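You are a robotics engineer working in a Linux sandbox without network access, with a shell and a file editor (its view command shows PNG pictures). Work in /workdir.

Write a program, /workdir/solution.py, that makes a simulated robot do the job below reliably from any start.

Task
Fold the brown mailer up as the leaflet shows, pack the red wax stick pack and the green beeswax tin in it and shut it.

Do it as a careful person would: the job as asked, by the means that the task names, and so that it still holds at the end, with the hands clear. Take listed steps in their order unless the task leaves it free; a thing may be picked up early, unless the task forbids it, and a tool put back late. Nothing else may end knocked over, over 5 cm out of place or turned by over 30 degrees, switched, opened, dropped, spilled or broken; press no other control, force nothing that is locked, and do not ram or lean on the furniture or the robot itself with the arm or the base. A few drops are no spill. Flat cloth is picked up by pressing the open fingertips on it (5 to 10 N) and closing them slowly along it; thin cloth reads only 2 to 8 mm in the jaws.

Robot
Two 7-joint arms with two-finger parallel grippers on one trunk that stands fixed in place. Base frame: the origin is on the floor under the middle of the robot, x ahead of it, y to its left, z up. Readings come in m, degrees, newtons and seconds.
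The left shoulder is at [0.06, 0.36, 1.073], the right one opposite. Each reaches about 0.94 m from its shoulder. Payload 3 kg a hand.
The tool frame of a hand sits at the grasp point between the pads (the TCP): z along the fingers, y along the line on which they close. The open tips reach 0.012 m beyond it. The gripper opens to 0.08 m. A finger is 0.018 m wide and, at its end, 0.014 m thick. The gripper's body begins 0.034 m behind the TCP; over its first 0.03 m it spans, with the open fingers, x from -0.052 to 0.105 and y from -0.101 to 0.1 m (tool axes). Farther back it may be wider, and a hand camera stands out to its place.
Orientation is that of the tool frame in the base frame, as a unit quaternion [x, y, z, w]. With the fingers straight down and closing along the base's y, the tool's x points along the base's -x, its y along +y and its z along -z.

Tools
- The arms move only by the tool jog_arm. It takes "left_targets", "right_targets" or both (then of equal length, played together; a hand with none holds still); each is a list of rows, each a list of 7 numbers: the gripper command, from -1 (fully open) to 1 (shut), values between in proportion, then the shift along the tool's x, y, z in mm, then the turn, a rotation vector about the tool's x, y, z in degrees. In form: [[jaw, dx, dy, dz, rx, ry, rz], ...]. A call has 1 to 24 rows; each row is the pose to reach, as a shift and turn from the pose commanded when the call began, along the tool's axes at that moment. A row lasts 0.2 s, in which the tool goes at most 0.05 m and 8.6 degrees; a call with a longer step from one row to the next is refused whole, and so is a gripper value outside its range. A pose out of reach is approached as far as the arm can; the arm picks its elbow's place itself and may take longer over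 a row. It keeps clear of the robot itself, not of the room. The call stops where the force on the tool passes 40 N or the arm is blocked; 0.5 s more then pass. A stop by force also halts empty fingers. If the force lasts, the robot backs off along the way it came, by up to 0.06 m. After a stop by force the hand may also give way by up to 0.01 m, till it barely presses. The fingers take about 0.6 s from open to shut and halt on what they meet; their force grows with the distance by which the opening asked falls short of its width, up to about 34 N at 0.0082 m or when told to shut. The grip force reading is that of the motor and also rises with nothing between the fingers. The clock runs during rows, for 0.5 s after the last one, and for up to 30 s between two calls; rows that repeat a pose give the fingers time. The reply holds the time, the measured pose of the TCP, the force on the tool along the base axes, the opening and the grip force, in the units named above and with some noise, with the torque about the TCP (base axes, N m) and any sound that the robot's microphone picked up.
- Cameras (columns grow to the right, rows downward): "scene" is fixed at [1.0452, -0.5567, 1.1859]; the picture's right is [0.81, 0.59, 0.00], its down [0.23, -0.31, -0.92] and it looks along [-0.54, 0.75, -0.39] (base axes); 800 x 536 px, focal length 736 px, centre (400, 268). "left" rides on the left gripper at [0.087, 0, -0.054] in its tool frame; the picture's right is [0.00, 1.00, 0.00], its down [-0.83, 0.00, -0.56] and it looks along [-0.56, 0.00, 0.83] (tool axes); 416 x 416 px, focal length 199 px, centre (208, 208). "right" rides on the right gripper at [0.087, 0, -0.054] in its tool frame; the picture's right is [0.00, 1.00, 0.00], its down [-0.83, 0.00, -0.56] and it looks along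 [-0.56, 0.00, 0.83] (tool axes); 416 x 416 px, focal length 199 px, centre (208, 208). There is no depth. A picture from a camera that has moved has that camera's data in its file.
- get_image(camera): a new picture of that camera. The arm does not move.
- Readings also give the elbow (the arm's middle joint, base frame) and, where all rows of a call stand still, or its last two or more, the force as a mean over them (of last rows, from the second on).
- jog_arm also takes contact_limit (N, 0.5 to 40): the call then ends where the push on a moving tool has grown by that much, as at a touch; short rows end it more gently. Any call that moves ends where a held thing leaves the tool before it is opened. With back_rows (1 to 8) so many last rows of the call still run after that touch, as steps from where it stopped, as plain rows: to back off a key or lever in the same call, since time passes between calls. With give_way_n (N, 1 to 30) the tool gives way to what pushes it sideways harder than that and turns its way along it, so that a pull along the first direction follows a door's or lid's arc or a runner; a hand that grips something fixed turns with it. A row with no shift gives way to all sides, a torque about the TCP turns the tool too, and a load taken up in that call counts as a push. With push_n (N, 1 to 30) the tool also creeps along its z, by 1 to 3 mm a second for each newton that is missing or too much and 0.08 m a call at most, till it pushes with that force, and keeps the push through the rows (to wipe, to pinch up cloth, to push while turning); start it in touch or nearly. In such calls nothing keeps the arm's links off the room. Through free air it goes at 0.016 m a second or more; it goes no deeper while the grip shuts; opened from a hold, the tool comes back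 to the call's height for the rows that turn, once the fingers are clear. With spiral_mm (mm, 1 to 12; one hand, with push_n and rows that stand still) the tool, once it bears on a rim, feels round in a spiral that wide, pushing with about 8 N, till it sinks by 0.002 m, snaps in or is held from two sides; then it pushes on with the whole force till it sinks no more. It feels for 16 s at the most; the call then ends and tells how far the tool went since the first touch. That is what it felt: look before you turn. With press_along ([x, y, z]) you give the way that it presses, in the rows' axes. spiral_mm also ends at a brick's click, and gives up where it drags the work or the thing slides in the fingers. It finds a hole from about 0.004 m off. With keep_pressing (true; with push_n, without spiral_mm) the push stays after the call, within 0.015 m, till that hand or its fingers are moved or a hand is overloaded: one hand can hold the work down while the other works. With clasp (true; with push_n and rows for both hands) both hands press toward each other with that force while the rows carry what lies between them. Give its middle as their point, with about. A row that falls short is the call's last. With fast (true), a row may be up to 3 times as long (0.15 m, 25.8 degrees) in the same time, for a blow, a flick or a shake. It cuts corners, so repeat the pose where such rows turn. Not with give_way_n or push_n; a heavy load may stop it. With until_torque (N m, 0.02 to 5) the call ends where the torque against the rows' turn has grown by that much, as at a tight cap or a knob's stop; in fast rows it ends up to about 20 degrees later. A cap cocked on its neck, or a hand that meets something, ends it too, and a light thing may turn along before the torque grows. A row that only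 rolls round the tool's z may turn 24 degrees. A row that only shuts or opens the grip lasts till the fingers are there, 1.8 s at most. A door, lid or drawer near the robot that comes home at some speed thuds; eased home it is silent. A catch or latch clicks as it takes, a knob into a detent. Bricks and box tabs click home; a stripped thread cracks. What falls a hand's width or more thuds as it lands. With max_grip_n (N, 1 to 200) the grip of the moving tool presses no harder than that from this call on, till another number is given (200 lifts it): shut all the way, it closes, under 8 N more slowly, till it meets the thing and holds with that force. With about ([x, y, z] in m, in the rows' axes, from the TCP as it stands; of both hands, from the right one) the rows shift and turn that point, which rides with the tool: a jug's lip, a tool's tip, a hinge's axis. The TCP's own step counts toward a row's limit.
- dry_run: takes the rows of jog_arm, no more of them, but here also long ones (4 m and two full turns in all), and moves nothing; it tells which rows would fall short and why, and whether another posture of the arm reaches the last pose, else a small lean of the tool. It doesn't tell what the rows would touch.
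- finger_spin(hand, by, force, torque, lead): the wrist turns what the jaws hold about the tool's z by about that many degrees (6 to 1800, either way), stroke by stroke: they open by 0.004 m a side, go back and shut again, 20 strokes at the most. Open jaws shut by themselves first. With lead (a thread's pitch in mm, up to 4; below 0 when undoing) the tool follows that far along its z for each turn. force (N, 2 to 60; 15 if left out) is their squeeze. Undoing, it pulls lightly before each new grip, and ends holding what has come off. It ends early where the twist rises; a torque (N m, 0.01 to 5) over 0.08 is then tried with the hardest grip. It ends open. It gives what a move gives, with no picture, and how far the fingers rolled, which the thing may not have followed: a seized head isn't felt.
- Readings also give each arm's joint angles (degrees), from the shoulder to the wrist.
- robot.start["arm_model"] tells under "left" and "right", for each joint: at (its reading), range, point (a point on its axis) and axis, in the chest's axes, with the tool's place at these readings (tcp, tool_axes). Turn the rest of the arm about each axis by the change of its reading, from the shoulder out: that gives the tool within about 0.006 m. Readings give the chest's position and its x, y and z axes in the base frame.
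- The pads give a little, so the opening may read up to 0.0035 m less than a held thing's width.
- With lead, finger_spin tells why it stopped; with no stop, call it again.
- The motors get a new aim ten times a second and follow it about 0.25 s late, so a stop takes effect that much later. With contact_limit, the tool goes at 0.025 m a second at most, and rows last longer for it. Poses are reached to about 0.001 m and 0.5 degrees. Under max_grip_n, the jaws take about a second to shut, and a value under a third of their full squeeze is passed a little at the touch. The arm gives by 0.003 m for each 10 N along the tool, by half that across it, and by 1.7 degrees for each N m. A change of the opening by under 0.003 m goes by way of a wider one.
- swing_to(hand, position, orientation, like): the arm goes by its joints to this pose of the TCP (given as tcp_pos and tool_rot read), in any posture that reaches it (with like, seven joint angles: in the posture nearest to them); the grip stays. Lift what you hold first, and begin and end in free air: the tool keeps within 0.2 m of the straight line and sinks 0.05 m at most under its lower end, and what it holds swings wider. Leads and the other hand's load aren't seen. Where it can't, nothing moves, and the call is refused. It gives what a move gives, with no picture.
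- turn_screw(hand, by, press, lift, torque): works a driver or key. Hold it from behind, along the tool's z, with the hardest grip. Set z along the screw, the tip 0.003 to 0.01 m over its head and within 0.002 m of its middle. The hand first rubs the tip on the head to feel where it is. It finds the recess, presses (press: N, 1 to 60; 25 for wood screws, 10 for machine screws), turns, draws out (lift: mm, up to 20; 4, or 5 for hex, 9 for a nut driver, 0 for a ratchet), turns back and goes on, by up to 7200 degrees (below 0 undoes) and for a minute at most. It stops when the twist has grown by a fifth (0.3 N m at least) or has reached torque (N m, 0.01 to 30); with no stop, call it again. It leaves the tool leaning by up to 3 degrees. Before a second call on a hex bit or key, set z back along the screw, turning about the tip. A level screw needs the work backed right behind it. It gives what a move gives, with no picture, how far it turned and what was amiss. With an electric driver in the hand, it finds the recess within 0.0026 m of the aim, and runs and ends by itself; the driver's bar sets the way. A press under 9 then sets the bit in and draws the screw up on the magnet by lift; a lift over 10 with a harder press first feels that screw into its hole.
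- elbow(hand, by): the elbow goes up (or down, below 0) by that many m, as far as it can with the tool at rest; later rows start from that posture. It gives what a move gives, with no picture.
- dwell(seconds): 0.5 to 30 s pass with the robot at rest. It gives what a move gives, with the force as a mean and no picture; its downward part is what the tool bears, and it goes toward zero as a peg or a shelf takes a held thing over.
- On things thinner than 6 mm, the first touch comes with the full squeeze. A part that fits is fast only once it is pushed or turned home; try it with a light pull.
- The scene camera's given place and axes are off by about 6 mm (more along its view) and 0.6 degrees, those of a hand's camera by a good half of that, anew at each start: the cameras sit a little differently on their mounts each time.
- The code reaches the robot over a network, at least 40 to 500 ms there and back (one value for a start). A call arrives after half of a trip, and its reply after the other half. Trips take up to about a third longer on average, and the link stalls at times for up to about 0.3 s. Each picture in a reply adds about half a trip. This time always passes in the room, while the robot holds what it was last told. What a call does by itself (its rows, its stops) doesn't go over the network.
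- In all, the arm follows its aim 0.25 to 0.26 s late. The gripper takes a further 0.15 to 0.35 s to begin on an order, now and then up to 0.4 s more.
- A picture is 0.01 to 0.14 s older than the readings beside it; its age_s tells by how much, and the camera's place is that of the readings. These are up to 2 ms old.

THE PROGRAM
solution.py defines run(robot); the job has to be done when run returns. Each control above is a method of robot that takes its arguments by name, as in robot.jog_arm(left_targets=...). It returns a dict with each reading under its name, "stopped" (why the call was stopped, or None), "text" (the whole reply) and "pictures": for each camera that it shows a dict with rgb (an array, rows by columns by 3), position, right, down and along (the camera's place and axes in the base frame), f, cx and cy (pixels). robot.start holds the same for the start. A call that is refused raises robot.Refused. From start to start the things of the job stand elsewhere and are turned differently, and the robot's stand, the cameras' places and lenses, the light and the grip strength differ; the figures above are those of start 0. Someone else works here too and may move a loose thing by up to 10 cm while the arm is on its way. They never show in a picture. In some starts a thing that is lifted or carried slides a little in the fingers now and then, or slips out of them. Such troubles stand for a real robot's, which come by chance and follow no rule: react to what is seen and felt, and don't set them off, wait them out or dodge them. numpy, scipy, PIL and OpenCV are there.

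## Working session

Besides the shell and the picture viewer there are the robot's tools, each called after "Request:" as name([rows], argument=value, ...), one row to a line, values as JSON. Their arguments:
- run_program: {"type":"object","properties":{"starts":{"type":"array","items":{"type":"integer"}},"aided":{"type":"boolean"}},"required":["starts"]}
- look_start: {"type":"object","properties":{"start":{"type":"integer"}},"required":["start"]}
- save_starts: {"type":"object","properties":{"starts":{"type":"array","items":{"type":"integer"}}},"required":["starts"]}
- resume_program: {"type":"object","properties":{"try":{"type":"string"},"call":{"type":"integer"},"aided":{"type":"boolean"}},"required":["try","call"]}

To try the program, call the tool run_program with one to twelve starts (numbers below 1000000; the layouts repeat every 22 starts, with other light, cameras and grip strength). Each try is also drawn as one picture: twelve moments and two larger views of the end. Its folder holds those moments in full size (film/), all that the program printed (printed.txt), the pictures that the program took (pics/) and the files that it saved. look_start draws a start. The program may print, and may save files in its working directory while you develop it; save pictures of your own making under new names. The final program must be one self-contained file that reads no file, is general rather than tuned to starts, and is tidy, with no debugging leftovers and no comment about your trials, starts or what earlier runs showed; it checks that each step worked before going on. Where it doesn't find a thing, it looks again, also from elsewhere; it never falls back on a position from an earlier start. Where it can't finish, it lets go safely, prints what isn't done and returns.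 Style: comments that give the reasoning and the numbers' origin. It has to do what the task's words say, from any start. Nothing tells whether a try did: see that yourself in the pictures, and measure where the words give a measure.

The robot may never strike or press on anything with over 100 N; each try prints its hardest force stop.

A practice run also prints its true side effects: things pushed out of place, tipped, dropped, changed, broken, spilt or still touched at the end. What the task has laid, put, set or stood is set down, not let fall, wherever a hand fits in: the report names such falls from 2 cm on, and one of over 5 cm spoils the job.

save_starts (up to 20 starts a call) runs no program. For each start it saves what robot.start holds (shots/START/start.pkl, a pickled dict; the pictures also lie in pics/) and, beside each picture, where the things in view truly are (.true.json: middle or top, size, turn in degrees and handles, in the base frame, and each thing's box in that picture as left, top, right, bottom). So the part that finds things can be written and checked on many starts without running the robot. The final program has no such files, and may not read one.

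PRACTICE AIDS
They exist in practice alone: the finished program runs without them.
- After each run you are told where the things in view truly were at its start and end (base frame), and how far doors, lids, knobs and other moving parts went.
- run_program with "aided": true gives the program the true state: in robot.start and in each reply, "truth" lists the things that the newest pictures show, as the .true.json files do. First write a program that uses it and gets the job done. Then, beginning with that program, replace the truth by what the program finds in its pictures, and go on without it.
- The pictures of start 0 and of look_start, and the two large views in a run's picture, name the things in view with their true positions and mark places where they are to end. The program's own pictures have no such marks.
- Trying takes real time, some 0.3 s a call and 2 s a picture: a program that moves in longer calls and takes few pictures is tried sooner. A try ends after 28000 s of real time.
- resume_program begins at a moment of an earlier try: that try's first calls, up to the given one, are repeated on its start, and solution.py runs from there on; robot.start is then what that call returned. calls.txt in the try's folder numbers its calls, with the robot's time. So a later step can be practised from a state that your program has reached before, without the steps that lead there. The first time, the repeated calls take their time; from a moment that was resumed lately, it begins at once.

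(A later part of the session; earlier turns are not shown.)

```bash
cd /workdir; cat src/c_sight.py
```

```text
from b_shapes import *  #DEV


# ---------------------------------------------------------------------------------------------
# Sight
# ---------------------------------------------------------------------------------------------

OPT=dict(trust=.4,cut=.6,sigma=4,near=.6)
class Camera:
    """What is learnt about a camera: its colour cast and how it really sits on its mount."""

    def __init__(self, name):
        self.name = name
        self.grey = None
        self.error = np.zeros(6)  # shift (mm) and turn (degrees) in the camera's own axes


class Cameras(dict):
    def __init__(self):
        super().__init__({name: Camera(name) for name in ('scene', *HANDS)})
        # The square root of the information on their errors; at first what the robot's description says.
        self.root = np.diag(1 / np.outer((1, .6, .6), (5, 5, 8, .5, .5, .5)).ravel())
        self.errors = np.zeros(18)


def blobs(tint, faintest):
    """The filled outlines of tinted patches. Print makes holes in them, and glare pales them."""
    inside = tint > .4 * np.maximum(cv2.dilate(tint, np.ones((7, 7))), faintest)
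    filled = np.zeros(tint.shape, np.uint8)
    for outline in cv2.findContours(inside.astype(np.uint8), cv2.RETR_EXTERNAL, cv2.CHAIN_APPROX_NONE)[0]:
        if len(outline) > 20 and tint[outline[:, 0, 1], outline[:, 0, 0]].max() > .6 * faintest:
            cv2.fillConvexPoly(filled, cv2.convexHull(outline), 1)
    return cv2.GaussianBlur(filled.astype(np.float32), (0, 0), .7)


class View:
    """One picture, with the spheres of the robot that may stand in its way."""

    def __init__(self, camera, picture, balls):
        self.camera, self.balls = camera, balls
        self.blocks = []  # other things that may hide the one looked for
        self.given = T(A(picture['position']) * 1000, A([picture[k] for k in ('right', 'down', 'along')]).T)
        self.f, self.centre = picture['f'], A([picture['cx'], picture['cy']]) - .5
        rgb = cv2.GaussianBlur(np.asarray(picture['rgb'], np.float32), (0, 0), .7)
        self.size = rgb.shape[:2]
        if camera.grey is None:
            # In front of the robot, what is brightest in blue is the grey table.
            uv, seen = self.project(grid(np.arange(350, 750, 8), np.arange(-250, 250, 8), TABLE).reshape(-1, 3))
            px = rgb[tuple(np.round(uv[seen]).astype(int).T[::-1])]
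            px = px[px[:, 2] >= np.percentile(px[:, 2], 70)]
            camera.grey = np.median(px / px.mean(1, keepdims=True), 0)
        r, g, b = np.moveaxis(rgb / camera.grey, 2, 0)
        # (warm, red) is about (.21, .085) for the card, (.4, .3) for the pack and (0, -.16) for the tin.
        warm, red = (r - b) / (r + b + 8), (r - g) / (r + g + 8)
        green = (g - (r + b) / 2) / (r + g + 30)
        plain = (np.abs(warm) < .1) & (b > np.percentile(b, 60))
        light = np.log(r + g + b + 8)
        # The card's cut edges show their flutes as a dark line.
        cut = cv2.GaussianBlur(cv2.morphologyEx(light, cv2.MORPH_BLACKHAT, np.ones((9, 9))), (0, 0), 1) * (warm > .1)
        # The colour maps give 0 for the table and 1 for the thing.
        self.maps = dict(brown=np.clip((warm - 3 * np.maximum(red - .16, 0)) / .21, -.3, 1.4),
                         red=blobs((red - .45 * np.maximum(warm, 0)) * (r + g) / (r + g + 25), .06),
                         green=blobs(green - (np.median(green[plain]) if plain.any() else 0), .05),
                         cut=np.minimum(cut / .25, 1.3), light=light, warm=warm, trust=np.ones_like(light))

    def pose(self, error=None):
        e = self.camera.error if error is None else error
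        return self.given @ T(e[:3], Rotation.from_rotvec(np.radians(e[3:])).as_matrix())

    def project(self, points, error=None):
        """Pixels (column, row) of the points, and which of them fall inside the picture."""
        p = apply(inv(self.pose(error)), points)
        uv = self.centre + self.f * p[..., :2] / np.maximum(p[..., 2:], 1)
        return uv, (p[..., 2] > 15) & (uv > 1).all(-1) & (uv < A(self.size[::-1]) - 2).all(-1)

    def visible(self, points):
        uv, seen = self.project(points)
        eye = self.pose()[:3, 3]
        rays = np.asarray(points)[seen] - eye
        reach = np.linalg.norm(rays, axis=1, keepdims=True)
        to = self.balls[:, :3] - eye
        along = (rays / reach) @ to.T
        blocked = ((along < reach) & ((to ** 2).sum(1) - np.maximum(along, 0) ** 2 < (self.balls[:, 3] + 4) ** 2)).any(1)
        blocked |= crossed(self.blocks, eye, rays).any(0)
        seen[seen] = ~blocked
        return uv, seen

    def mask(self, slabs):
        """The pixels that the slabs cover."""
        mask = np.zeros(self.size, np.uint8)
        for F, outline, thickness in slabs:
            hull = apply(F, [(*q, z * thickness / 2) for q in np.vstack([rim(outline, 30)[0], outline]) for z in (-1, 1)])
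            hull = hull[apply(inv(self.pose()), hull)[:, 2] > 15]
            if len(hull) > 2:
                px = np.clip(self.project(hull)[0], -4000, 4000)
                cv2.fillConvexPoly(mask, cv2.convexHull(np.round(px * 4).astype(np.int32)), 1, shift=2)
        return mask

    def read(self, name, uv):
        return map_coordinates(self.maps[name], [uv[..., 1], uv[..., 0]], order=1, mode='nearest')

    def at(self, name, points):
        """A map's values where the points show; nan where they don't."""
        uv, seen = self.visible(points)
        return np.where(seen, self.read(name, uv), np.nan)


def pooled(values):
    """Mean over the first axis that passes over nan; 0 where all are."""
    return np.nansum(values, 0) / np.maximum(np.isfinite(values).sum(0), 1)


def lowest(values):
    return np.nan_to_num(np.fmin.reduce(values))


def agreed(values):
    """High only where most views agree, yet not undone by a single one."""
    return (pooled(values) + lowest(values)) / 2


def rim(outline, spacing):
    """Points along a convex outline, and the outward normal at each."""
    return rim_points(tuple(outline), spacing)


@functools.cache
def rim_points(outline, spacing):
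    a = A(outline, float)
    points, normals = [], []
    for p, q in zip(a, np.roll(a, -1, 0)):
        n = A([q[1] - p[1], p[0] - q[0]]) / np.linalg.norm(q - p)
        count = max(1, round(np.linalg.norm(q - p) / spacing))
        points += [p + (q - p) * (k + .5) / count for k in range(count)]
        normals += [n * np.sign(n @ (p - a.mean(0)))] * count
    return A(points), A(normals)


def contour(view, slabs, spacing):
    """Where the thing's silhouette should lie in a view.

    Gives for each point on it the number of its slab, its place in that slab's frame, its pixel and
    the outward direction in the picture."""
    eye = view.pose()[:3, 3]
    mask = view.mask(slabs)
    found = []
    for i, (F, outline, thickness) in enumerate(slabs):
        p, n = rim(outline, spacing)
        e = apply(inv(F), eye)
        for z in (-1, 1):
            # An edge bounds a slab's image where just one of the two faces that meet in it shows.
            edge = (((e[:2] - p) * n).sum(1) > 0) != (z * e[2] > thickness / 2)
            local = np.c_[p[edge], np.full(edge.sum(), z * thickness / 2)]
            tangent = np.c_[-n[edge, 1], n[edge, 0], np.zeros(edge.sum())]
            found.append((np.full(len(local), i), local, apply(F, local), tangent @ F[:3, :3].T))
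    index, local, world, tangent = (np.concatenate(k) for k in zip(*found))
    uv, seen = view.visible(world)
    normal = (view.project(world + tangent)[0] - uv)[:, ::-1] * (1, -1)
    normal /= np.linalg.norm(normal, axis=1, keepdims=True) + 1e-9
    inside = [map_coordinates(mask, (uv + k * normal).T[::-1], order=0, mode='nearest') for k in (-5, -2.5, 2.5, 5)]
    behind, ahead = inside[0] + inside[1], inside[2] + inside[3]
    normal[ahead == 2] *= -1
    keep = seen & (np.abs(behind.astype(int) - ahead) == 2)
    return index[keep], local[keep], uv[keep], normal[keep]


def cut_edges(view, thing, spacing):
    """Where the raised cut edges of the card should show in a view; given as by contour()."""
    eye, found = view.pose()[:3, 3], []
    for i, (F, outline, _) in enumerate(thing.slabs().values()):
        local, out = (np.c_[a, np.zeros(len(a))] for a in rim(outline, spacing))
        found.append((np.full(len(local), i), local, apply(F, local), out @ F[:3, :3].T, cross(out @ F[:3, :3].T, F[:3, 2])))
    index, local, world, out, tangent = (np.concatenate(k) for k in zip(*found))
    # Creases, and edges that lie against another panel, count as hidden by that panel.
    hidden = crossed([(F, half + .8) for F, half in thing.blocks()], eye, world - eye)
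    hidden[index, np.arange(len(index))] = False
    uv, seen = view.visible(world)
    keep = seen & ~hidden.any(0) & (world[:, 2] > TABLE + 8) & ((unit(eye - world) * out).sum(1) > .3)
    return index[keep], local[keep], uv[keep], unit((view.project(world + tangent)[0] - uv)[keep, ::-1] * (1, -1) + 1e-9)


def dark_line(view, uv, normal, reach):
    """How far along each normal a cut edge really lies (nan where none does within reach)."""
    t = np.arange(-reach - 2, reach + 2.5, .5)
    across = uv[:, None] + t[:, None] * normal[:, None]
    profile = np.mean([view.read('cut', across + k * normal[:, None, ::-1] * (1, -1)) for k in (-3, 0, 3)], 0)
    return peak_of(profile, t, reach, .3)


def peak_of(profile, t, reach, least):
    """The middle of each row's highest peak, near ones counting a little more."""
    best = np.argmax(profile * (1 - .3 * (t / reach) ** 2), 1)
    peak = profile[np.arange(len(profile)), best]
    near = np.maximum(profile - .6 * peak[:, None], 0) * (np.abs(t - t[best, None]) < 3)
    return np.where((peak > least) & (np.abs(t[best]) < reach), near @ t / (near.sum(1) + 1e-9), np.nan)


def colour_step(view, colour, uv, normal, reach):
    """How far out along each normal the colour really ends (nan where it doesn't within reach)."""
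    t = np.arange(-reach - 4, reach + 4.5, .5)
    profile = view.read(colour, uv[:, None] + t[:, None] * normal[:, None])
    total = np.cumsum(profile, 1)
    inner, outer = (total[:, 7:-9] - total[:, :-16]) / 7, (total[:, 15:-1] - total[:, 8:-8]) / 7
    return peak_of(np.where(inner > .55, inner - outer, 0), t[8:-8], reach, .4)


def fit(thing, views, spread, reaches, learn=None):
    """Lay the thing's silhouette on the edges of its colour, by least squares.

    spread: the numbers of its state that are free, with how far off each may be. reaches: how far
    (mm) edges are sought in each round. learn: the Cameras, if their errors are to be found too.
    Returns the share of the expected edge points that were found and fit, and their number."""
    keys, n = list(spread), len(spread)
    cameras = list(learn.values()) if learn else []
    root = block_diag(np.diag([1 / spread[k] for k in keys]), *([learn.root] if learn else []))
    first = np.concatenate([[thing[k] for k in keys], learn.errors if learn else []])
    for reach in reaches:
        slabs = list(thing.slabs().values())
        frames = [A([F for F, _, _ in slabs])]
        for k in keys:
            thing.state[k] = thing[k] + .1
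            frames.append(A([F for F, _, _ in thing.slabs().values()]))
            thing.state[k] -= .1
        now = np.concatenate([[thing[k] for k in keys]] + [c.error for c in cameras])
        rows, misses, good, expected = [root], [root @ (first - now)], 0, 0
        for v, cuts in itertools.product(views, (False, True) if thing.colour == 'brown' else (False,)):
            index, local, uv, normal = cut_edges(v, thing, 8) if cuts else contour(v, slabs, 8 if len(slabs) > 1 else 4)
            if len(uv) < 6:
                continue
            world = [np.einsum('nij,nj->ni', F[index, :3, :3], local) + F[index, :3, 3] for F in frames]
            scale = v.f / np.linalg.norm(world[0] - v.pose()[:3, 3], axis=1)  # px per mm
            window = max(3, round(reach * np.median(scale)))
            miss = dark_line(v, uv, normal, window) if cuts else colour_step(v, thing.colour, uv, normal, window)
            moved = [v.project(w)[0] for w in world[1:]]
            for c in cameras:
                moved += [v.project(world[0], c.error + .1 * d)[0] if c is v.camera else uv for d in np.eye(6)]
            # Edges err alike along their length, so each point counts with a generous 2 px and 1 mm.
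            ok = np.isfinite(miss)
            trust = OPT['cut'] * (scale > OPT['near']) if cuts else v.read('trust', uv)
            weight = (trust / (2 + scale) / np.hypot(1, miss / (.25 * window)) ** 2)[ok]
            rows.append(np.stack([((q - uv) * normal).sum(1) for q in moved], 1)[ok] / .1 * weight[:, None])
            misses.append(miss[ok] * weight)
            if not cuts:
                good += (np.abs(miss) < 1.2 + 1.3 * scale).sum()
                expected += len(uv)
        now += np.linalg.lstsq(np.vstack(rows), np.concatenate(misses), rcond=None)[0]
        thing.state.update(zip(keys, now))
        for c, error in zip(cameras, now[n:].reshape(-1, 6)):
            c.error = error
    if learn:
        learn.root, learn.errors = np.linalg.qr(np.vstack(rows), 'r')[n:, n:], now[n:]
    return good / max(expected, 1), good


def search(views, colour, points, weights, yaws, cell, around=(600, 0), within=550, pool=pooled):
    """Slide and turn a pattern over the table: (how well it fits the colour at best, the pose).

    The pattern is a set of points that should show the colour (weight > 0) or not (weight < 0)."""
    half = int(np.linalg.norm(points[:, :2], axis=1).max() / cell) + 1
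    xs, ys = (c + cell * np.arange(-half - within // cell, half + within // cell + 1) for c in around)
    levels = {z: pool(np.minimum([v.at(colour, grid(xs, ys, TABLE + z)) for v in views], 1) - .4).astype(np.float32)
              for z in set(points[:, 2])}
    best = -np.inf, None
    for yaw in yaws:
        cells = np.round(points @ rot_z(yaw).T / cell).astype(int)[:, :2] + half
        match = 0
        for z, plan in levels.items():
            kernel, level = np.zeros((2 * half + 1,) * 2, np.float32), points[:, 2] == z
            np.add.at(kernel, tuple(cells[level].T), weights[level])
            match = match + cv2.matchTemplate(plan, kernel, cv2.TM_CCORR)
        i, j = np.unravel_index(match.argmax(), match.shape)
        if match[i, j] > best[0]:
            best = match[i, j], on_table(xs[i + half], ys[j + half], yaw)
    return best[0] / weights[weights > 0].sum(), best[1]


def pattern_of(thing, spacing, band):
    """The plan of a flat thing as a pattern: +1 on it, -1 in a band round it."""
    slabs = [(inv(thing.pose) @ F, outline, thickness) for F, outline, thickness in thing.slabs().values()]
    corners = [apply(F, np.c_[outline, np.zeros(len(outline))])[:, 1::-1] for F, outline, _ in slabs]
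    half = int((np.abs(np.vstack(corners)).max() + band) / spacing) + 1
    plan = np.zeros((2 * half + 1,) * 2, np.uint8)
    for c in corners:
        cv2.fillConvexPoly(plan, np.round((c / spacing + half) * 8).astype(np.int32), 1, shift=3)
    weights = 2. * plan - cv2.dilate(plan, np.ones((2 * round(band / spacing) + 1,) * 2))
    steps = np.arange(-half, half + 1) * spacing
    return grid(steps, steps, .8 * slabs[0][2])[weights != 0], weights[weights != 0]


def find_leaflet(views):
    """The pose of the leaflet's foot. Its board shows three rows of three brown drawings."""
    board = grid(np.arange(-204, 205, 6), np.arange(0, 271, 15)).reshape(-1, 3)
    dx, dy = wrap(board[:, 0], 137), wrap(board[:, 1] - 45, 90)
    drawn = np.hypot(dx / np.where(board[:, 1] < 90, 50, 34), dy / 32) < 1
    pattern = board @ rot_x(LEAFLET_SLOPE).T, np.where(drawn, 1., -.5)
    _, M = search(views, 'brown', *pattern, range(-190, 11, 5), 14)
    return search(views, 'brown', *pattern, yaw_of(M) + np.arange(-5, 6), 4, M[:2, 3], 24)


def find_table(views, leaflet, things):
    """The pose of the middle of the table top: a smooth, grey, bright area with the leaflet at its back."""
    near = apply(leaflet, grid(np.arange(-200, 200, 8), np.arange(-300, -20, 8)))
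    for v in views:
        light, bare = v.maps['light'], v.at('brown', near) < .3
        level = np.median(v.at('light', near)[bare]) if bare.any() else np.nan
        smooth = cv2.GaussianBlur(light, (0, 0), 1)
        speckle = cv2.GaussianBlur(cv2.medianBlur(np.abs(smooth - cv2.GaussianBlur(light, (0, 0), 4)), 5), (0, 0), 2)
        top = v.maps['table'] = np.clip(1.6 - np.abs(light - level) / .5 - np.abs(v.maps['warm']) / .2 - speckle / .02, 0, 1)
        edge = v.maps['edge'] = np.minimum(np.hypot(*np.gradient(smooth)) / .06, 1)
        covered = cv2.dilate(v.mask(s for thing in things for s in thing.slabs().values()), np.ones((9, 9))) > 0
        hidden = v.mask([(leaflet @ T(R=rot_x(LEAFLET_SLOPE)), rectangle(215, 310), 10)]) > 0
        top[covered] = 1
        top[hidden] = edge[hidden | covered] = np.nan
    points = grid(*(np.arange(-h - 45, h + 46, 10) for h in TABLE_HALF)).reshape(-1, 3)
    out = (np.abs(points[:, :2]) - TABLE_HALF).max(1)
    _, M = search(views, 'table', points, np.where(out > 0, -1., np.where(out > -50, 1., .3)),
                  yaw_of(leaflet) + np.arange(-12, 13, 3), 5, apply(leaflet, (0, -165, 0))[:2], 140)
    # Its front and left edge stand free, and being in its plane they show at the same place in all views.
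    w, d = TABLE_HALF
    edges = np.vstack([grid(np.arange(-w, w, 3), [-d])[:, 0], grid([-w], np.arange(-d, d - 100, 3))[0]])
    return search(views, 'edge', edges, np.ones(len(edges)), yaw_of(M) + np.arange(-16, 17), 3, M[:2, 3], 75, lowest)[1]
```

```bash
cd /workdir; cat src/d_robot.py
```

```text
from c_sight import *  #DEV


# ---------------------------------------------------------------------------------------------
# The robot
# ---------------------------------------------------------------------------------------------

TIP = T((0, 0, 12))  # the fingertips' end, from the TCP
SHOULDER = {'left': A([60, 360, 1073]), 'right': A([60, -360, 1073])}
DOWN = A([0., 0., -1.])
# Rows of Arm.balls: 6 fingers, 14 gripper body, then its box, camera, stalk and grip, the wrist, the links.
FINGERS, OWN_CAMERA, LINKS = 6, [21, 22], 23
# The forked forearm as spheres: mm to the side of the wrist, mm back from it, radius.
FOREARM = A([(0, 0, 52), (40, 0, 52), (80, 0, 50), (85, 60, 40), (70, 120, 40), (30, 180, 52), (0, 240, 60), (0, 310, 60)])
# A resting hand waits in front of its shoulder, with its camera on the table's middle.
REST = {h: T((405, 345 * s, 1010), axes(DOWN, (-cd(55), s * sd(55), 0))) for h, s in zip(HANDS, (1, -1))}


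def with_rest(poses):
    """Add the hands without work. One rests higher and farther out while the other works on its side."""
    def rest(h, s):
        crowded = other(h) in poses and s * poses[other(h)][1, 3] > 130
        return T((10, 150 * s, 100)) @ REST[h] if crowded else REST[h]

    return {h: poses[h] if h in poses else rest(h, s) for h, s in zip(HANDS, (1, -1))}


@functools.cache
def hand_balls(opening, side):
    """Spheres that cover a hand and its wrist, in the frame of its fingertips."""
    balls = [(0, s * (opening / 2 + y), -d, r) for s in (-1, 1) for y, d, r in ((7, 9, 9), (9, 23, 10), (13, 37, 13))]
    balls += [(0, y, -d, r) for y in np.linspace(-77, 77, 7) for d, r in ((68, 23), (96, 28))]
    balls += [(-36, 0, -76, 22), (88, 0, -82, 22), (55, 0, -100, 16), (0, 68 * side, -145, 24)]
    balls += [(0, 0, -d, 46) for d in (150, 185, 220, 256)]
    return A(balls, float)


class Arm:
    """Kinematics of one arm, from the model that the robot gives at the start. q may be a stack of joint sets."""

    def __init__(self, start, hand):
        model = start['arm_model'][hand]
        chest = T(A(start['chest position']) * 1000, A(start['chest axes']).T)
        self.side = 1 if hand == 'left' else -1
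        self.at, self.range = A(model['at']), A(model['range'])
        self.range[3, 1] = 163  # bent further, the forearm comes too near the upper arm
        self.tool = chest @ T(A(model['tcp']) * 1000, axes(model['tool_axes'][2], model['tool_axes'][0])) @ TIP
        axis, point = unit(A(model['axis']) @ chest[:3, :3].T), apply(chest, A(model['point']) * 1000)
        self.lines = np.stack([np.c_[axis, np.zeros(7)], np.c_[point, np.ones(7)]], -1)
        self.twist = A([T(np.cross(p, a), np.cross(np.eye(3), a)) for a, p in zip(axis, point)])
        self.twist[:, 3, 3] = 0

    def forward(self, q):
        """The hand's pose, and each joint's axis and a point on it."""
        d = np.radians(q - self.at)[..., None, None]
        F = np.eye(4) + np.sin(d) * self.twist + (1 - np.cos(d)) * (self.twist @ self.twist)
        for i in range(1, 7):
            F[..., i, :, :] = F[..., i - 1, :, :] @ F[..., i, :, :]
        placed = F[..., :3, :] @ self.lines
        return F[..., 6, :, :] @ self.tool, placed[..., 0], placed[..., 1]

    def jacobian(self, M, axis, point):
        return np.concatenate([cross(axis, M[..., None, :3, 3] - point) / 1000, .3 * axis], -1)

    def inverse(self, q, goal):
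        """The joints near q that reach goal, and the miss in mm (a radian counts as 300)."""
        for _ in range(7):
            M, axis, point = self.forward(q)
            D = goal[..., :3, :3] @ M[..., :3, :3].swapaxes(-1, -2)
            turn = D[..., [2, 0, 1], [1, 2, 0]] - D[..., [1, 2, 0], [2, 0, 1]]
            miss = np.concatenate([(goal - M)[..., :3, 3] / 1000, .15 * turn], -1)
            if np.abs(miss).max() < 3e-4:
                break
            J = self.jacobian(M, axis, point)
            dq = np.degrees(J @ np.linalg.solve(J.swapaxes(-1, -2) @ J + 1e-4 * np.eye(6), miss[..., None]))[..., 0]
            q = np.clip(q + dq / np.maximum(1, np.abs(dq).max(-1, keepdims=True) / 15), *self.range.T)
        return q, np.linalg.norm(miss, axis=-1) * 1000

    def follow(self, q, goal):
        """The joints after a straight move to goal, and the worst miss on the way."""
        M, worst = self.forward(q)[0], 0
        n = int(max(gap(M, goal) / A([50, 12]))) + 1
        for k in range(n):
            q, miss = self.inverse(q, lerp(M, goal, (k + 1) / n))
            worst = max(worst, miss)
        return q, worst

    def elbow_out(self, q):
        """How far the elbow is swung outward about the line from the shoulder to the wrist."""
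        point = self.forward(q)[2]
        line, elbow = unit(point[..., 4, :] - point[..., 0, :]), point[..., 3, :] - point[..., 0, :]
        out = unit(cross(line, DOWN))
        return np.degrees(np.arctan2(self.side * (elbow * out).sum(-1), (elbow * cross(line, out)).sum(-1)))

    def postures(self, goal):
        """Joint sets that reach goal, with the elbow swung outward by 10 to 85 degrees."""
        q = A([-25., 40, 55, 115, -30, 65, -45])  # hand down over the table, far from all limits
        q, _ = self.follow(q, T(goal[:3, 3], axes(goal[:3, 2], self.forward(q)[0][:3, 0])))
        q[6] = -45
        start, swings, q = self.forward(q)[0], A([40, 55, 25, 70, 10, 85]), np.tile(q, (6, 1))
        for _ in range(12):
            # Along the joint motion that leaves the hand at rest.
            idle = np.linalg.svd(self.jacobian(*self.forward(q)))[0][..., -1]
            now = self.elbow_out(q)
            rate = (self.elbow_out(q + .1 * idle) - now) / .1
            q, _ = self.inverse(np.clip(q + idle * np.clip((swings - now) / rate, -14, 14)[:, None], *self.range.T), start)
        x, y, _ = (goal[:3, 0] @ self.forward(q)[0][:, :3, :3]).T
        q[:, 6] = wrap(q[:, 6] - self.side * np.degrees(np.arctan2(y, x)) + 45) - 45
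        # The shoulder reaches the same place with its second joint bent the other way.
        q = np.vstack([q, q * (1, -1, 1, 1, 1, 1, 1) - 180 * np.sign(q) * (1, 0, 1, 0, 0, 0, 0)])
        q, miss = self.inverse(q, goal)
        return q[(miss < 1) & (self.margin(q) > 3)]

    def margin(self, q):
        return np.minimum(q - self.range[:, 0], self.range[:, 1] - q).min(-1)

    def balls(self, q, opening):
        """Spheres that cover the arm from the elbow on."""
        M, axis, point = self.forward(q)
        hand = hand_balls(opening, self.side)
        elbow, wrist, along, fork = point[..., 3:4, :], point[..., 4:5, :], axis[..., 4:5, :], -self.side * axis[..., 5:6, :]
        along = along * np.sign((along * (wrist - elbow)).sum(-1, keepdims=True))
        centres = np.concatenate([hand[:, :3] @ M[..., :3, :3].swapaxes(-1, -2) + M[..., None, :3, 3],
                                  wrist + FOREARM[:, :1] * fork - FOREARM[:, 1:2] * along,
                                  (wrist + M[..., None, :3, 3] - 219 * M[..., None, :3, 2]) / 2, elbow], -2)
        radii = np.concatenate([hand[:, 3], FOREARM[:, 2], (50, 75)])
        return np.concatenate([centres, np.broadcast_to(radii[:, None], (*centres.shape[:-1], 1))], -1)


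def in_sight(camera, balls):
    """The arms' spheres that may stand in a camera's way, with more for the upper arms and the elbows' caps."""
    upper = [np.linspace((*SHOULDER[h], 80), (*balls[h][-1, :3], 115), 4) for h in HANDS]
    return np.vstack([np.delete(balls[h], OWN_CAMERA if h == camera else [], 0) for h in HANDS] + upper)


class Rig:
    """The robot, moved by poses in the base frame, and what it knows of its surroundings."""
    real = True

    def __init__(self, robot):
        self.robot, self.last = robot, dict(robot.start)
        self.arms = {h: Arm(robot.start, h) for h in HANDS}
        self.cameras = Cameras()
        self.cmd = {h: self.pose(h) for h in HANDS}
        self.open = {h: 80 for h in HANDS}
        self.box, self.goods = Mailer('the mailer'), make_goods()
        self.held = None    # the good that a hand carries
        self.grasp = None   # that hand, and the good's pose in its frame
        self.table = None   # pose of the table top's middle
        self.fixed = []     # blocks round the leaflet and the furniture
        self.postures = []  # the joints in which the coming step may begin, best first
        self.arrived = None  # checks, before the hands touch it, that the thing is still where it was seen
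        self.clicks = 0

    def take(self, reply):
        self.last = {k: v for k, v in self.last.items() if 'mean' not in k} | reply
        self.clicks += bool(re.search('heard:.*click', reply['text']))
        return reply

    def pose(self, h):
        return T(A(self.last[h + '_tcp_pos']) * 1000, Rotation.from_quat(self.last[h + '_tool_rot']).as_matrix()) @ TIP

    def joints(self, h):
        return A(self.last[h + '_joint angles'])

    def width(self, h):
        return self.last[h + '_gripper_width'] * 1000

    def force(self, h):
        return A(self.last.get(h + '_mean force', self.last[h + '_ft_force']))

    def balls(self, h):
        return self.arms[h].balls(self.joints(h), self.width(h))

    def dwell(self, seconds):
        self.take(self.robot.dwell(seconds=seconds))

    def view(self, name, picture=None):
        picture = picture or self.take(self.robot.get_image(camera=name))['pictures'][name]
        return View(self.cameras[name], picture, in_sight(name, {h: self.balls(h) for h in HANDS}))

    def jog(self, rows, **options):
        """One call of jog_arm through these poses; gives why it stopped early, if it did."""
        for h, poses in rows.items():
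            jaw = float(np.clip(1 - self.open[h] / 40, -1, 1))
            steps = [TIP @ inv(self.cmd[h]) @ M @ inv(TIP) for M in poses]
            options[h + '_targets'] = [[jaw, *D[:3, 3].tolist(), *Rotation.from_matrix(D[:3, :3]).as_rotvec(degrees=True).tolist()]
                                       for D in steps]
        stopped = self.take(self.robot.jog_arm(**options))['stopped']
        self.cmd.update({h: poses[-1] for h, poses in rows.items()})
        if stopped:
            # After a stop the robot counts from where the hands really are.
            both = 'passed its limit' in stopped or 'left the tool' in stopped
            self.cmd.update({h: self.pose(h) for h in (HANDS if both else rows)})
        for h in rows:
            # The arm gives by up to 0.5 mm a newton; a wider gap means that it can't follow.
            if (gap(self.cmd[h], self.pose(h)) > A([8, 3]) + np.linalg.norm(self.force(h)) * A([.5, .1])).any():
                self.st(f'held back {A(gap(self.cmd[h], self.pose(h)))} {self.joints(h)}')  #DEV
                self.cmd[h], stopped = self.pose(h), 'a hand is held back'
        return stopped

    def move(self, paths, step=40, turn=8, opening=None, hold=0, **options):
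        """Take each hand through its poses, at most step mm and turn degrees a row, then hold some rows."""
        rows = rows_of(self, paths, opening, step, turn)
        rows += [rows[-1]] * hold
        done = jolts = 0
        while done < len(rows):
            left = len(rows) - done
            batch, before = rows[done:done + (left if left <= 24 else min(24, left - 4))], dict(self.cmd)
            stopped = self.jog({h: [row[h] for row in batch] for h in paths}, **options)
            if not stopped:
                done += len(batch)
                continue
            row = re.search(r'row (\d+)', stopped)
            good = int(row[1]) - 1 if row else len(batch) - 1
            done += good
            if 'passed its limit' in stopped:
                # A brief jolt, as when a finger sticks and slips, lifts both hands: bring them back gently.
                jolts += 2 if any(h + ' hand' in stopped for h in paths) else 1
                before.update(batch[good - 1] if good else {})
                n = min(24, int(max(gap(self.cmd[h], before[h])[0] for h in HANDS) / 1.5) + 2)
                if jolts > 3 or self.jog({h: [lerp(self.cmd[h], before[h], (k + 1) / n) for k in range(n)] for h in HANDS}):
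                    raise Amiss('a hand met something')
            elif 'left the tool' in stopped and self.held is None and jolts < 6:
                jolts += 1  # card that was leaning on a finger has come off it
            else:
                raise Amiss(stopped)

    def nudge(self, h, shift, **options):
        self.move({h: T(shift) @ self.cmd[h]}, **options)

    def settle(self, h, goal):
        """Go to goal with the height true to 0.5 mm, which friction in the joints doesn't give at once."""
        self.move({h: goal}, step=1, hold=1)
        for _ in range(3):
            high = self.pose(h)[2, 3] - goal[2, 3]
            if abs(high) < .5:
                break
            self.nudge(h, .8 * high * DOWN, step=.7, hold=1)

    def press(self, h, newtons, way=DOWN, rate=3.5, most=5, step=.7, travel=13):
        """Creep along way until the hand pushes with that force; rate is the stiffness in N/mm."""
        gone = 0
        for _ in range(7):
            lack = newtons + self.force(h) @ way
            if lack < .15 * newtons:
                return
            if gone > travel:
                break
            gone += min(lack / rate, most)
            self.nudge(h, way * min(lack / rate, most), step=step, hold=2)
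        if lack > .5 * newtons:
            raise Amiss('there was nothing to press on')

    def swing(self, h, q, goal, cuts=3):
        """Take the joints straight to q. The robot lets a swing sink by 50 and stray by 200, so a wide one is cut up."""
        qs = np.linspace(self.joints(h), q, 9)
        poses = self.arms[h].forward(qs)[0]
        p = poses[:, :3, 3]
        if not cuts or (p[:, 2].min() > p[[0, -1], 2].min() - 30 and np.linalg.norm(p - np.linspace(p[0], p[-1], 9), axis=1).max() < 150):
            try:
                reply = self.take(self.robot.swing_to(hand=h, position=(apply(goal, -TIP[:3, 3]) / 1000).tolist(), like=q.tolist(),
                                                      orientation=Rotation.from_matrix(goal[:3, :3]).as_quat().tolist()))
            except self.robot.Refused:
                self.note('  swing refused', qs[0], q)  #DEV
                if not cuts:
                    raise Blocked('the robot finds no way there') from None
            else:
                self.cmd[h] = goal if max(gap(goal, self.pose(h))) < 5 else self.pose(h)
                if reply['stopped']:
                    raise Amiss(reply['stopped'])
                return
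        self.swing(h, qs[4], poses[4], cuts - 1)
        self.swing(h, q, goal, cuts - 1)

    def room(self, balls):
        """Gap to the table top, the leaflet and the furniture."""
        return min((balls[..., 2] - balls[..., 3]).min() - TABLE, block_gap(self.fixed, balls))

    def route(self, h, goal, q_goal, others):
        """The lowest way up, across and down that is clear.

        Gives its clearance, the poses above its start and its goal, and the joints at the latter."""
        arm = self.arms[h]
        things = [b for t in (self.box, *self.goods) if t is not self.held for b in t.blocks()]

        def clear(qs):
            balls = arm.balls(A(qs), self.open[h])
            return A([self.room(balls), block_gap(things, balls), clearance(balls, others)])

        def ladder(q, M):
            rungs, least = [(0, q, M)], np.minimum(clear([q]), 30)
            for k, z in enumerate((70, 140, 210, 280)):
                for back in (0, 60):
                    above = T((-back * (k + 1) / 2, 0, z)) @ M
                    p, miss = arm.follow(q, above)
                    if miss < 1 and arm.margin(p) > 3 and (clear(np.linspace(q, p, 5)[1:]) > least - 3).all():
                        rungs.append((z + back, p, above))
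                        break
            return rungs

        best = -np.inf,
        ways = itertools.product(ladder(self.joints(h), self.cmd[h]), ladder(q_goal, goal))
        for a, b in sorted(ways, key=lambda way: way[0][0] + way[1][0]):
            least = clear(np.linspace(a[1], b[1], 15)).min()
            if least > best[0] + 2:
                best = least, a[2], b[2], b[1]
            if least > 35:
                break
        return best

    def enter(self, poses):
        """Bring the hands, one after the other, to where a step begins; a hand without work rests."""
        poses, known = with_rest(poses), {}

        def routes_to(joints, order):
            at = {h: self.joints(h) for h in HANDS}
            for h in order:
                if np.abs(joints[h] - at[h]).max() > 1:
                    key = h, *joints[h], *at[other(h)]
                    if key not in known:
                        others = self.arms[other(h)].balls(at[other(h)], self.open[other(h)])
                        known[key] = self.route(h, poses[h], joints[h], others)
                        if np.abs(joints[other(h)] - at[other(h)]).max() > 1:  # the other arm may still stand at the goal
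                            apart = clearance(self.arms[h].balls(joints[h], self.open[h]), others)
                            known[key] = min(known[key][0], apart - 5), *known[key][1:]
                    at[h] = joints[h]
                    yield h, *known[key]

        best, routes = -np.inf, []
        for joints, order in itertools.product(self.postures[:12], (HANDS, HANDS[::-1])):
            way = list(routes_to(joints, order))
            least = min([r[1] for r in way], default=99)
            if least > best + 3:
                best, routes = least, way
            if best > 20:
                break
        self.note('  routes', [(h, round(d), round(a[2, 3] - self.cmd[h][2, 3]), round(b[2, 3] - poses[h][2, 3])) for h, d, a, b, q in routes])  #DEV
        if best < 0:
            raise Blocked('the way there is not free')
        for h, _, start, end, q in routes:
            if start is not self.cmd[h]:
                self.move({h: start})
            self.swing(h, q, end)
            if self.cmd[h] is not poses[h]:
                self.move({h: poses[h]})
        self.look()

    def look(self):
        if self.arrived:
            self.arrived()


class Blocked(Amiss):
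    """The arms can't get from where they are to where the step begins."""


def rows_of(g, paths, opening, step, turn):
    """Cut the hands' paths into rows that they go through together, and note the opening asked."""
    paths = {h: [path] if isinstance(path, np.ndarray) else path for h, path in paths.items()}
    if opening is not None:
        g.open.update(opening if isinstance(opening, dict) else dict.fromkeys(paths, opening))
    at, rows = g.cmd, []
    for i in range(max(map(len, paths.values()))):
        to = {h: path[min(i, len(path) - 1)] for h, path in paths.items()}
        n = max(1, int(np.ceil(max(max(gap(at[h], to[h]) / A([step, turn])) for h in to) - 1e-6)))
        rows += [{h: lerp(at[h], to[h], (k + 1) / n) for h in to} for k in range(n)]
        at = to
    return rows


# ---------------------------------------------------------------------------------------------
# Rehearsal: every step is first run without the robot, to choose hands, postures and the place
# ---------------------------------------------------------------------------------------------

class Ghost:
    """Stands in for the Rig in a step, and only notes where the hands go and where they press down."""
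    real = False

    def __init__(self, g, step, *args):
        self.cmd, self.open = dict(g.cmd), dict(g.open)
        self.working, self.first, self.track, self.pressed = [], {}, [], []
        step(self, *args)

    def enter(self, poses):
        self.working, self.first = list(poses), with_rest(poses)
        self.cmd.update(self.first)
        self.track.append((dict(self.cmd), dict(self.open)))

    def move(self, paths, opening=None, **_):
        for row in rows_of(self, paths, opening, 50, 15):
            self.cmd.update(row)
            if max(max(gap(row[h], self.track[-1][0][h]) / A([15, 5])) for h in row) > 1 or self.open != self.track[-1][1]:
                self.track.append((dict(self.cmd), dict(self.open)))

    def settle(self, h, goal):
        self.move({h: goal})

    def press(self, h, newtons, way=DOWN, *_, **__):
        if way is DOWN:
            self.pressed += [apply(self.cmd[h], (0, s * (self.open[h] / 2 + 7), 0)) for s in (-1, 1)]

    def nudge(self, *_, **__):
        pass

    def dwell(self, seconds):
        pass

    def look(self):
        pass

    def st(self, *_):  #DEV
        pass  #DEV

    def swept(self):
        """Spheres that cover all that the hands pass through."""
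        balls = np.vstack([carried(cmd[h], hand_balls(opening[h], 1 if h == 'left' else -1))
                           for cmd, opening in self.track for h in self.working])
        return balls[np.unique(np.round(balls / (8, 8, 8, 1)), axis=0, return_index=True)[1]]


def tracks(g, h, ghost, near):
    """For each posture in which the hand can begin a step: its margin, its joints, its spheres throughout.

    The margin is the least of: twice the degrees left to a joint's limit, the degrees by which the
    fastest joint stays under 70 between two poses, and the mm between the links and the room or
    the blocks in `near`."""
    arm = g.arms[h]
    direct, miss = arm.follow(g.joints(h), ghost.first[h])
    firsts = [direct] if miss < 1 and gap(g.cmd[h], ghost.first[h])[1] < 50 else []
    if h in ghost.working or not firsts:
        firsts += list(arm.postures(ghost.first[h]))
    if not firsts:
        return []
    q, at, margin, balls = A(firsts), None, np.full(len(firsts), 50.), []
    for cmd, opening in ghost.track:
        if cmd[h] is not at:
            at, before, alive = cmd[h], q.copy(), margin > -15
            if not alive.any():
                return []
            q[alive], miss = arm.inverse(q[alive], at)
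            margin[alive] = np.min([margin[alive], 2 * arm.margin(q[alive]) - 4 * (h in ghost.working) - miss, 70 - np.abs(q - before)[alive].max(1)], 0)
            now = arm.balls(q, opening[h])
        balls.append(now)
    return [(min(least, g.room(b[:, LINKS:]) - 5, block_gap(near, b[:, LINKS:]) + 5), first, b)
            for least, first, b in zip(margin, firsts, np.stack(balls, 1)) if least > -15]


def plans(g, ghost, near=()):
    """Postures for a rehearsed step, best first: (their least margin, the joints of each arm)."""
    found = []
    for left, right in itertools.product(*(sorted(tracks(g, h, ghost, near), key=lambda t: -min(t[0], 30))[:6] for h in HANDS)):
        apart = min(clearance(left[2][:, LINKS:], right[2]), clearance(left[2], right[2][:, LINKS:])) - 10
        margins, joints = (left[0], right[0], apart), dict(zip(HANDS, (left[1], right[1])))
        effort = sum(np.abs(q - g.joints(h))[:3].max() / 40 + abs(g.arms[h].elbow_out(q) - 35) / 20 for h, q in joints.items())
        found.append((min(*margins, 22) + np.minimum(margins, 40).sum() / 10 - effort, min(margins), joints))
    return [f[1:] for f in sorted(found, key=lambda f: -f[0])] or [(-99, None)]


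def margin_of(g, near, step, *args):
    return plans(g, Ghost(g, step, *args), near)[0][0]
```

```bash
cd /workdir; sed -n 1,290p src/e_steps.py
```

```text
from d_robot import *  #DEV


# ---------------------------------------------------------------------------------------------
# Hand poses at the mailer
# ---------------------------------------------------------------------------------------------

def facing(B, p, lean=0, cam=-1, edge=0):
    """A hand that closes along X, leans toward +Y and has its camera toward cam * Y.

    p is the middle between the tips or, with edge, their edge on the side edge * Y."""
    R = axes((0, -sd(lean), -cd(lean)), (0, cam, 0))
    return B @ T(A(p, float) - R[:, 0] * 9 * edge * cam, R)


def outward(B, m, x, y, z, lean=0):
    """A hand on side m that closes along X and leans outward, its camera to the front."""
    return B @ T((m * x, y, z), axes((-m * sd(lean), 0, -cd(lean)), (0, -1, 0)))


def from_side(B, m, x, y, z, lean=62):
    """A hand that comes in low from side m and closes along Y, its camera on top."""
    return B @ T((m * x, y, z), axes((-m * sd(lean), 0, -cd(lean)), (0, 0, 1)))


def on_flap(B, m, x, y, z):
    """A hand over the side flap m that leans away from the box, to leave room for the other."""
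    return facing(B @ T(R=rot_z(-90 * m)), (-m * y, x, z), 20, 1, 1)


def on_wall(hinge, out, r, a):
    """(y, z) on the outer face of a panel that lay toward out * Y, r from its crease, raised by a."""
    return hinge + out * (r * cd(a) + CARD / 2 * sd(a)), CARD / 2 + r * sd(a) - CARD / 2 * cd(a)


def before_front(B, x, r, a, lean):
    return facing(B, (x, *on_wall(-51.5, -1, r, a)), -lean, -1, 1)


def behind_back(B, r, a, lean, cam=1):
    return facing(B, (0, *on_wall(51.5, 1, r, a)), lean, cam, -1)


# ---------------------------------------------------------------------------------------------
# Holding down and lifting a flat panel
# ---------------------------------------------------------------------------------------------

def bear_on(g, h, touching, newtons=24):
    """Come down on the card slowly enough not to jolt, and press."""
    g.move({h: up(touching, -2)}, step=1.2, hold=2)
    g.press(h, newtons)


def hold_flap(g, B, h, m):
    g.move({h: on_flap(B, m, 168, 0, CARD + 7)}, opening=64)
    bear_on(g, h, on_flap(B, m, 168, 0, CARD), 25)


def brace(g, h, way):
    """Lean the holding hand 2.6 mm (6 N) against the push to come, so that the blank can't slide."""
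    g.nudge(h, 2.6 * way, step=1, hold=1)
    g.press(h, 23)


def let_go(g, h, z=100):
    g.move({h: [up(g.cmd[h], d) for d in (2, 5, 10, z)]})


def toggle(g, h, edge, way, arc, away, far=6):
    """Raise a flat panel by its end: no finger gets under it, but friction on the cut edge lifts it.

    edge: the tip against the panel's end on the table; way: along the panel toward its crease;
    arc(d): the rising path of a tip that is aimed d beyond the end. Gives that d."""
    def at(z, back):
        return T((0, 0, z) - back * way) @ edge

    for _ in range(3):
        g.move({h: at(7, far)}, step=20)
        g.move({h: at(3, far)}, step=1.5)
        g.move({h: at(3, 5)}, step=6)
        g.settle(h, at(.7, 3.5))
        g.press(h, 11, way, 2.3, 8, travel=16)
        d = (g.cmd[h] - edge)[:3, 3] @ way + 2 if g.real else 4.5
        g.st(f'squeeze {d:.1f}')  #DEV
        g.move({h: arc(d)[:3]}, step=2)
        g.move({h: arc(d)[3:]}, step=8, hold=1)
        g.st('toggled')  #DEV
        if not g.real or np.linalg.norm(g.force(h)) > 2:  # the crease pushes back on the finger
            return d
        g.move({h: away}, step=15)
    raise Amiss('a panel would not rise')


# ---------------------------------------------------------------------------------------------
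# Front and back wall. A crease rests at 0.58 of its largest bend, or up to 17 degrees below.
# P is the hand that folds and H the one that holds.
# ---------------------------------------------------------------------------------------------

def start_front(g, B, P):
    """Bend the front wall to 134, so that it rests at about 75."""
    H, x = other(P), 45 if P == 'right' else -45

    def hold(z, y=16):
        return facing(B, (0, y, z), 20, 1, 1)

    def edge(y, z):
        return facing(B, (0, y, z), 0, -1, 1)

    def push(r, a, lean=0, x=0):
        return before_front(B, x, r, a, lean)

    g.enter({P: edge(-140, 150), H: hold(150, 60)})
    g.move({H: [hold(40), hold(9)], P: [edge(-125, 40), edge(-118, 7)]}, opening={H: 60, P: 40})
    bear_on(g, H, hold(CARD), 20)
    brace(g, H, -B[:3, 1])
    r = 60 - toggle(g, P, edge(-111.5, 0), B[:3, 1], lambda d: [push(60 - d, a) for a in (2, 5, 10, 20, 30, 38)],
                    [push(75, 40), push(75, 10)])
    # Bent to 51 it stays open by 20, enough to come at its face from below.
    g.move({P: [push(r, 45), push(r + 1, 51), push(r + 3, 51), push(62, 49), push(70, 40, 5), push(70, 15, 20, x), push(64, 11, 20, x)]}, step=12)
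    g.st('let go')  #DEV
    g.move({P: [push(*p, x) for p in ((57, 13, 20), (54, 22, 20), (52, 35, 22), (50, 50, 26), (47, 65, 28))]}, step=6)
    g.move({P: [push(45, a, 28, x) for a in (80, 95, 110, 125, 134)]}, step=10, hold=6)
    g.st('134')  #DEV
    g.move({P: [push(45, a, 28, x) for a in (120, 105, 90, 75, 58)]}, step=12)
    g.move({P: [push(70, 52, 20, x), facing(B, (0, -120, 130), -10)], H: [hold(20), hold(130, 110)]})


def start_back(g, B, P):
    """Hold the back wall down and lift the base off it by the front crease.

    Lifting the far end instead would bend the lid's crease, which is the weaker."""
    H = other(P)

    def hold(z):
        return facing(B, (0, 106, z), 28, 1, 1)

    def lift(r, a, lean):
        return facing(B, (0, *on_wall(51.5, -1, r, a)), -lean, 1, 1)

    g.enter({P: facing(B, (0, -120, 150), 0, 1), H: hold(130)})
    g.move({H: [hold(40), hold(9)], P: [facing(B, (0, -100, z), 0, 1, 1) for z in (70, 10)]}, opening={H: 60, P: 40})
    bear_on(g, H, hold(CARD), 20)
    brace(g, H, -B[:3, 1])
    r = 104.5 - toggle(g, P, facing(B, (0, -53, 0), 0, 1, 1), B[:3, 1],
                       lambda d: [lift(104.5 - d, a, 0) for a in (1.5, 3, 6, 12, 20)] + [lift(104.5 - d, 30, 4)],
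                       [lift(150, 25, 0), lift(152, 4, 0)], far=46)
    g.move({P: [lift(r + d, a, lean) for d, a, lean in ((0, 40, 8), (0, 50, 12), (1, 60, 16), (1, 68, 18), (1, 78, 20))]}, step=10)
    g.dwell(4)
    g.st('78')  #DEV
    g.move({P: [lift(r + 3, 60, 20), lift(r + 5, 45, 20), lift(125, 38, 15)]}, step=12)
    g.move({H: [hold(15), facing(B, (0, 160, 90), 15, 1, 1), facing(B, (0, 170, 220), 0, 1, 1)],
            P: [lift(160, 38, 10), facing(B, (0, -120, 170), 0, 1), facing(B, (0, -120, 220), 0, 1)]}, step=25)


def on_raised_flap(B, m, a, z=0):
    """The holding hand on side flap m while the base is raised by a about the back crease."""
    y, height = on_wall(51.5, -1, 87, a)
    return on_flap(B, m, 185, y + 42, height + CARD + z)


def raise_back(g, B, P, m, cam):
    """Press the base flat again, which raises the lid's end, and push that over to 126."""
    H = other(P)

    def at_tuck(a, lean, out=0):
        # The finger's face, 22 mm above its tip, meets the end of the tuck flap, 214.5 from the crease.
        return facing(B, (0, 51.5 + 214.5 * cd(a) + out - 22 * sd(lean), 214.5 * sd(a) - 22 * cd(lean)), lean, cam, -1)

    g.enter({H: on_raised_flap(B, m, 50, 140), P: facing(B, (0, 200, 240), 0, cam)})
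    g.move({H: on_raised_flap(B, m, 50, 10), P: g.cmd[P]}, opening={H: 56, P: 0})
    g.move({H: [on_raised_flap(B, m, a) for a in (45, 35, 25, 15, 5)]}, step=8)
    bear_on(g, H, on_raised_flap(B, m, 0))
    g.st('side')  #DEV
    g.move({P: [up(at_tuck(33, 5, 24), 60), at_tuck(33, 10, 20)]}, step=30)
    g.move({P: [at_tuck(*p) for p in ((35, 24), (45, 25), (55, 25), (65, 20), (78, 15), (90, 12))]
            + [behind_back(B, 190, *p, cam) for p in ((102, 8), (115, 2), (133, -4))]}, step=18)
    g.dwell(3)
    g.st('126')  #DEV
    g.move({P: [behind_back(B, 195, *p, cam) for p in ((110, 6), (92, 16), (75, 25), (58, 30))] + [facing(B, (0, 205, 235), 0, cam)]}, step=30)
    let_go(g, H)


def crease_back(g, B, P, m):
    """Press the back wall over to about 149, so that it rests at 87."""
    H = other(P)
    g.enter({P: facing(B, (0, 205, 235), 0, 1), H: on_raised_flap(B, m, 0, 100)})
    g.move({H: on_raised_flap(B, m, 0, 7), P: g.cmd[P]}, opening={H: 56, P: 0})
    bear_on(g, H, on_raised_flap(B, m, 0))
    g.move({P: [facing(B, (0, y, z), lean, 1) for y, z, lean in ((207, 125, 0), (170, 82, 24), (125, 47, 45))]}, step=25)
    g.move({P: [behind_back(B, 50, *p) for p in ((80, 45), (95, 36), (110, 25), (128, 18))]}, step=10)
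    g.move({P: behind_back(B, 50, 141, 12)}, step=3, hold=1)
    g.press(P, 16, B[:3, :3] @ (0, -sd(146), cd(146)), 2, 4, 1.5, travel=20)
    g.dwell(5)
    g.st('152')  #DEV
    g.move({P: [behind_back(B, 50, *p) for p in ((140, 14), (130, 18), (110, 28), (90, 40), (75, 45))]}, step=8, hold=2)
    g.move({P: [facing(B, (0, y, z), lean, 1) for y, z, lean in ((120, 80, 35), (150, 160, 15), (150, 270, 0))]})
    let_go(g, H)


def crease_front(g, B, P, m):
    """Press the front wall over to about 149, so that it rests at 87."""
    def push(r, a, lean=28):
        return before_front(B, m * 20, r, a, lean)

    g.enter({P: facing(B, (m * 20, -140, 130), 0, -1, 1), other(P): on_flap(B, -m, 168, 0, 130)})
    hold_flap(g, B, other(P), -m)
    g.move({P: [push(85, 30, 20), push(52, 35, 24)] + [push(45, a) for a in (50, 65, 80, 95, 110, 128)]}, step=12, opening=40)
    g.move({P: push(45, 141)}, step=3, hold=1)
    g.press(P, 17, B[:3, :3] @ (0, sd(146), cd(146)), 2, 4, 1.5, travel=20)
    g.dwell(5)
    g.st('152')  #DEV
    g.move({P: [push(45, a) for a in (140, 130, 115, 100, 85, 66)]}, step=8)
    g.move({P: facing(B, (m * 60, -120, 110), -10)})
    let_go(g, other(P))


# ---------------------------------------------------------------------------------------------
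# Ears and side walls
# ---------------------------------------------------------------------------------------------

def one_finger(B, m, end, p, lean, yaw):
    """The open hand on side m, turned by yaw from closing along X; p is the tip that works at this end."""
    R = rot_z(m * yaw) @ axes((0, sd(lean), -cd(lean)), (0, -1, 0))
    return B @ T((A(p, float) + 47 * end * A([cd(yaw), sd(yaw), 0])) * (m, 1, 1), R)


def on_ear(B, m, end, a):
    """A fingertip on the outer face of the front (end = -1) or back ear, folded by a.

    It stays low: a higher push would tip the wall and dig the ear's corner into the flap. It rises
    a little before 96, where that corner crosses the slot in the base."""
    if end > 0:
        r, z, lean, yaw = np.interp(a, (55, 100, 140), (46, 41, 38)), 18, 28, np.clip(85 - 1.1 * a, 0, 85)
    else:
        r, z, lean, yaw = np.interp(a, (55, 100, 140), (44, 38, 36)), 19, np.interp(a, (100, 160), (28, 5)), 90
    n, z = A([sd(a), end * cd(a)]), z + np.interp(a, (65, 100), (-1, 2))
    depth = CARD / 2 + 7 * abs(n @ (cd(yaw), sd(yaw))) + 9 * cd(lean) * abs(n @ (-sd(yaw), cd(yaw)))
    return one_finger(B, m, end, (*((85, end * 51.5) + r * A([cd(a), -end * sd(a)]) + n * depth), z), lean, yaw)


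def fold_ear(g, B, P, m, end):
    """Sweep an ear in to 165."""
    way_in = (180, 90, 125, 18), (165, 100, 70, 24), (145, 108, 30, 28), (125, 106, 19, 28)
    way_in = [one_finger(B, m, end, (x, end * y, z), lean, 88) for x, y, z, lean in way_in]
    g.enter({P: way_in[0], other(P): on_flap(B, -m, 168, 0, 130)})
    hold_flap(g, B, other(P), -m)
    g.move({P: way_in[1:]}, opening=80, step=30)
    g.move({P: [on_ear(B, m, end, a) for a in range(-10, 81, 15)]}, step=10)
    g.st('80')  #DEV
    g.move({P: [on_ear(B, m, end, a) for a in (*range(95, 160, 15), 165)]}, step=6, contact_limit=8)
    g.dwell(2)
    g.st('165')  #DEV
    g.move({P: [on_ear(B, m, end, a) for a in (150, 135, 120, 105, 90)]}, step=8)
    g.move({P: [one_finger(B, m, end, p, lean, 45 - 45 * end) for p, lean in (((125, end * 12, 30), 28), ((175, -20, 95), 15))]}, step=25)
    let_go(g, other(P))


def square_walls(g, B, P, m):
    """Push both walls up to 87. The side walls latch only between them if they don't lean inward."""
    def at_lid(y, z):
        return facing(B, (m * 25, y, z), -8, -1, -1)

    g.enter({P: facing(B, (m * 60, -95, 110), -15), other(P): on_flap(B, -m, 168, 0, 130)})
    hold_flap(g, B, other(P), -m)
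    g.move({P: before_front(B, m * 35, 50, 62, 15)}, opening=40)
    g.move({P: [before_front(B, m * 35, r, a, 15) for r, a in ((48, 80), (46, 87))]}, step=3, hold=2)
    g.st('front up')  #DEV
    g.move({P: before_front(B, m * 35, 46, 78, 15)}, step=3)
    g.move({P: [facing(B, (m * 35, -80, 90), -15), facing(B, (m * 25, -20, 240), -8), at_lid(135, 240), at_lid(135, 185)]})
    g.move({P: [at_lid(85, 195), at_lid(56, 195)]}, step=8, hold=2)
    g.st('back up')  #DEV
    g.move({P: at_lid(80, 195)}, step=6)
    g.move({P: at_lid(85, 245)})
    let_go(g, other(P))


ROLLING = 44  # opening of the hand that rolls a side wall over


def astride(B, m, z, lean):
    """The outer finger's inner corner on the upright outer wall, at height z."""
    return outward(B, m, 91 - ROLLING / 2 * cd(lean), -22, z + ROLLING / 2 * sd(lean), lean)


def roll_side(g, B, P, m, second):
    """Raise a side flap, roll its inner wall over the ears and press it into its slot.

    The other hand holds the far flap or, for the second side, the finished wall."""
    H, rise = other(P), 3 if second else 13  # the first side lifts the box a little as it rolls
```

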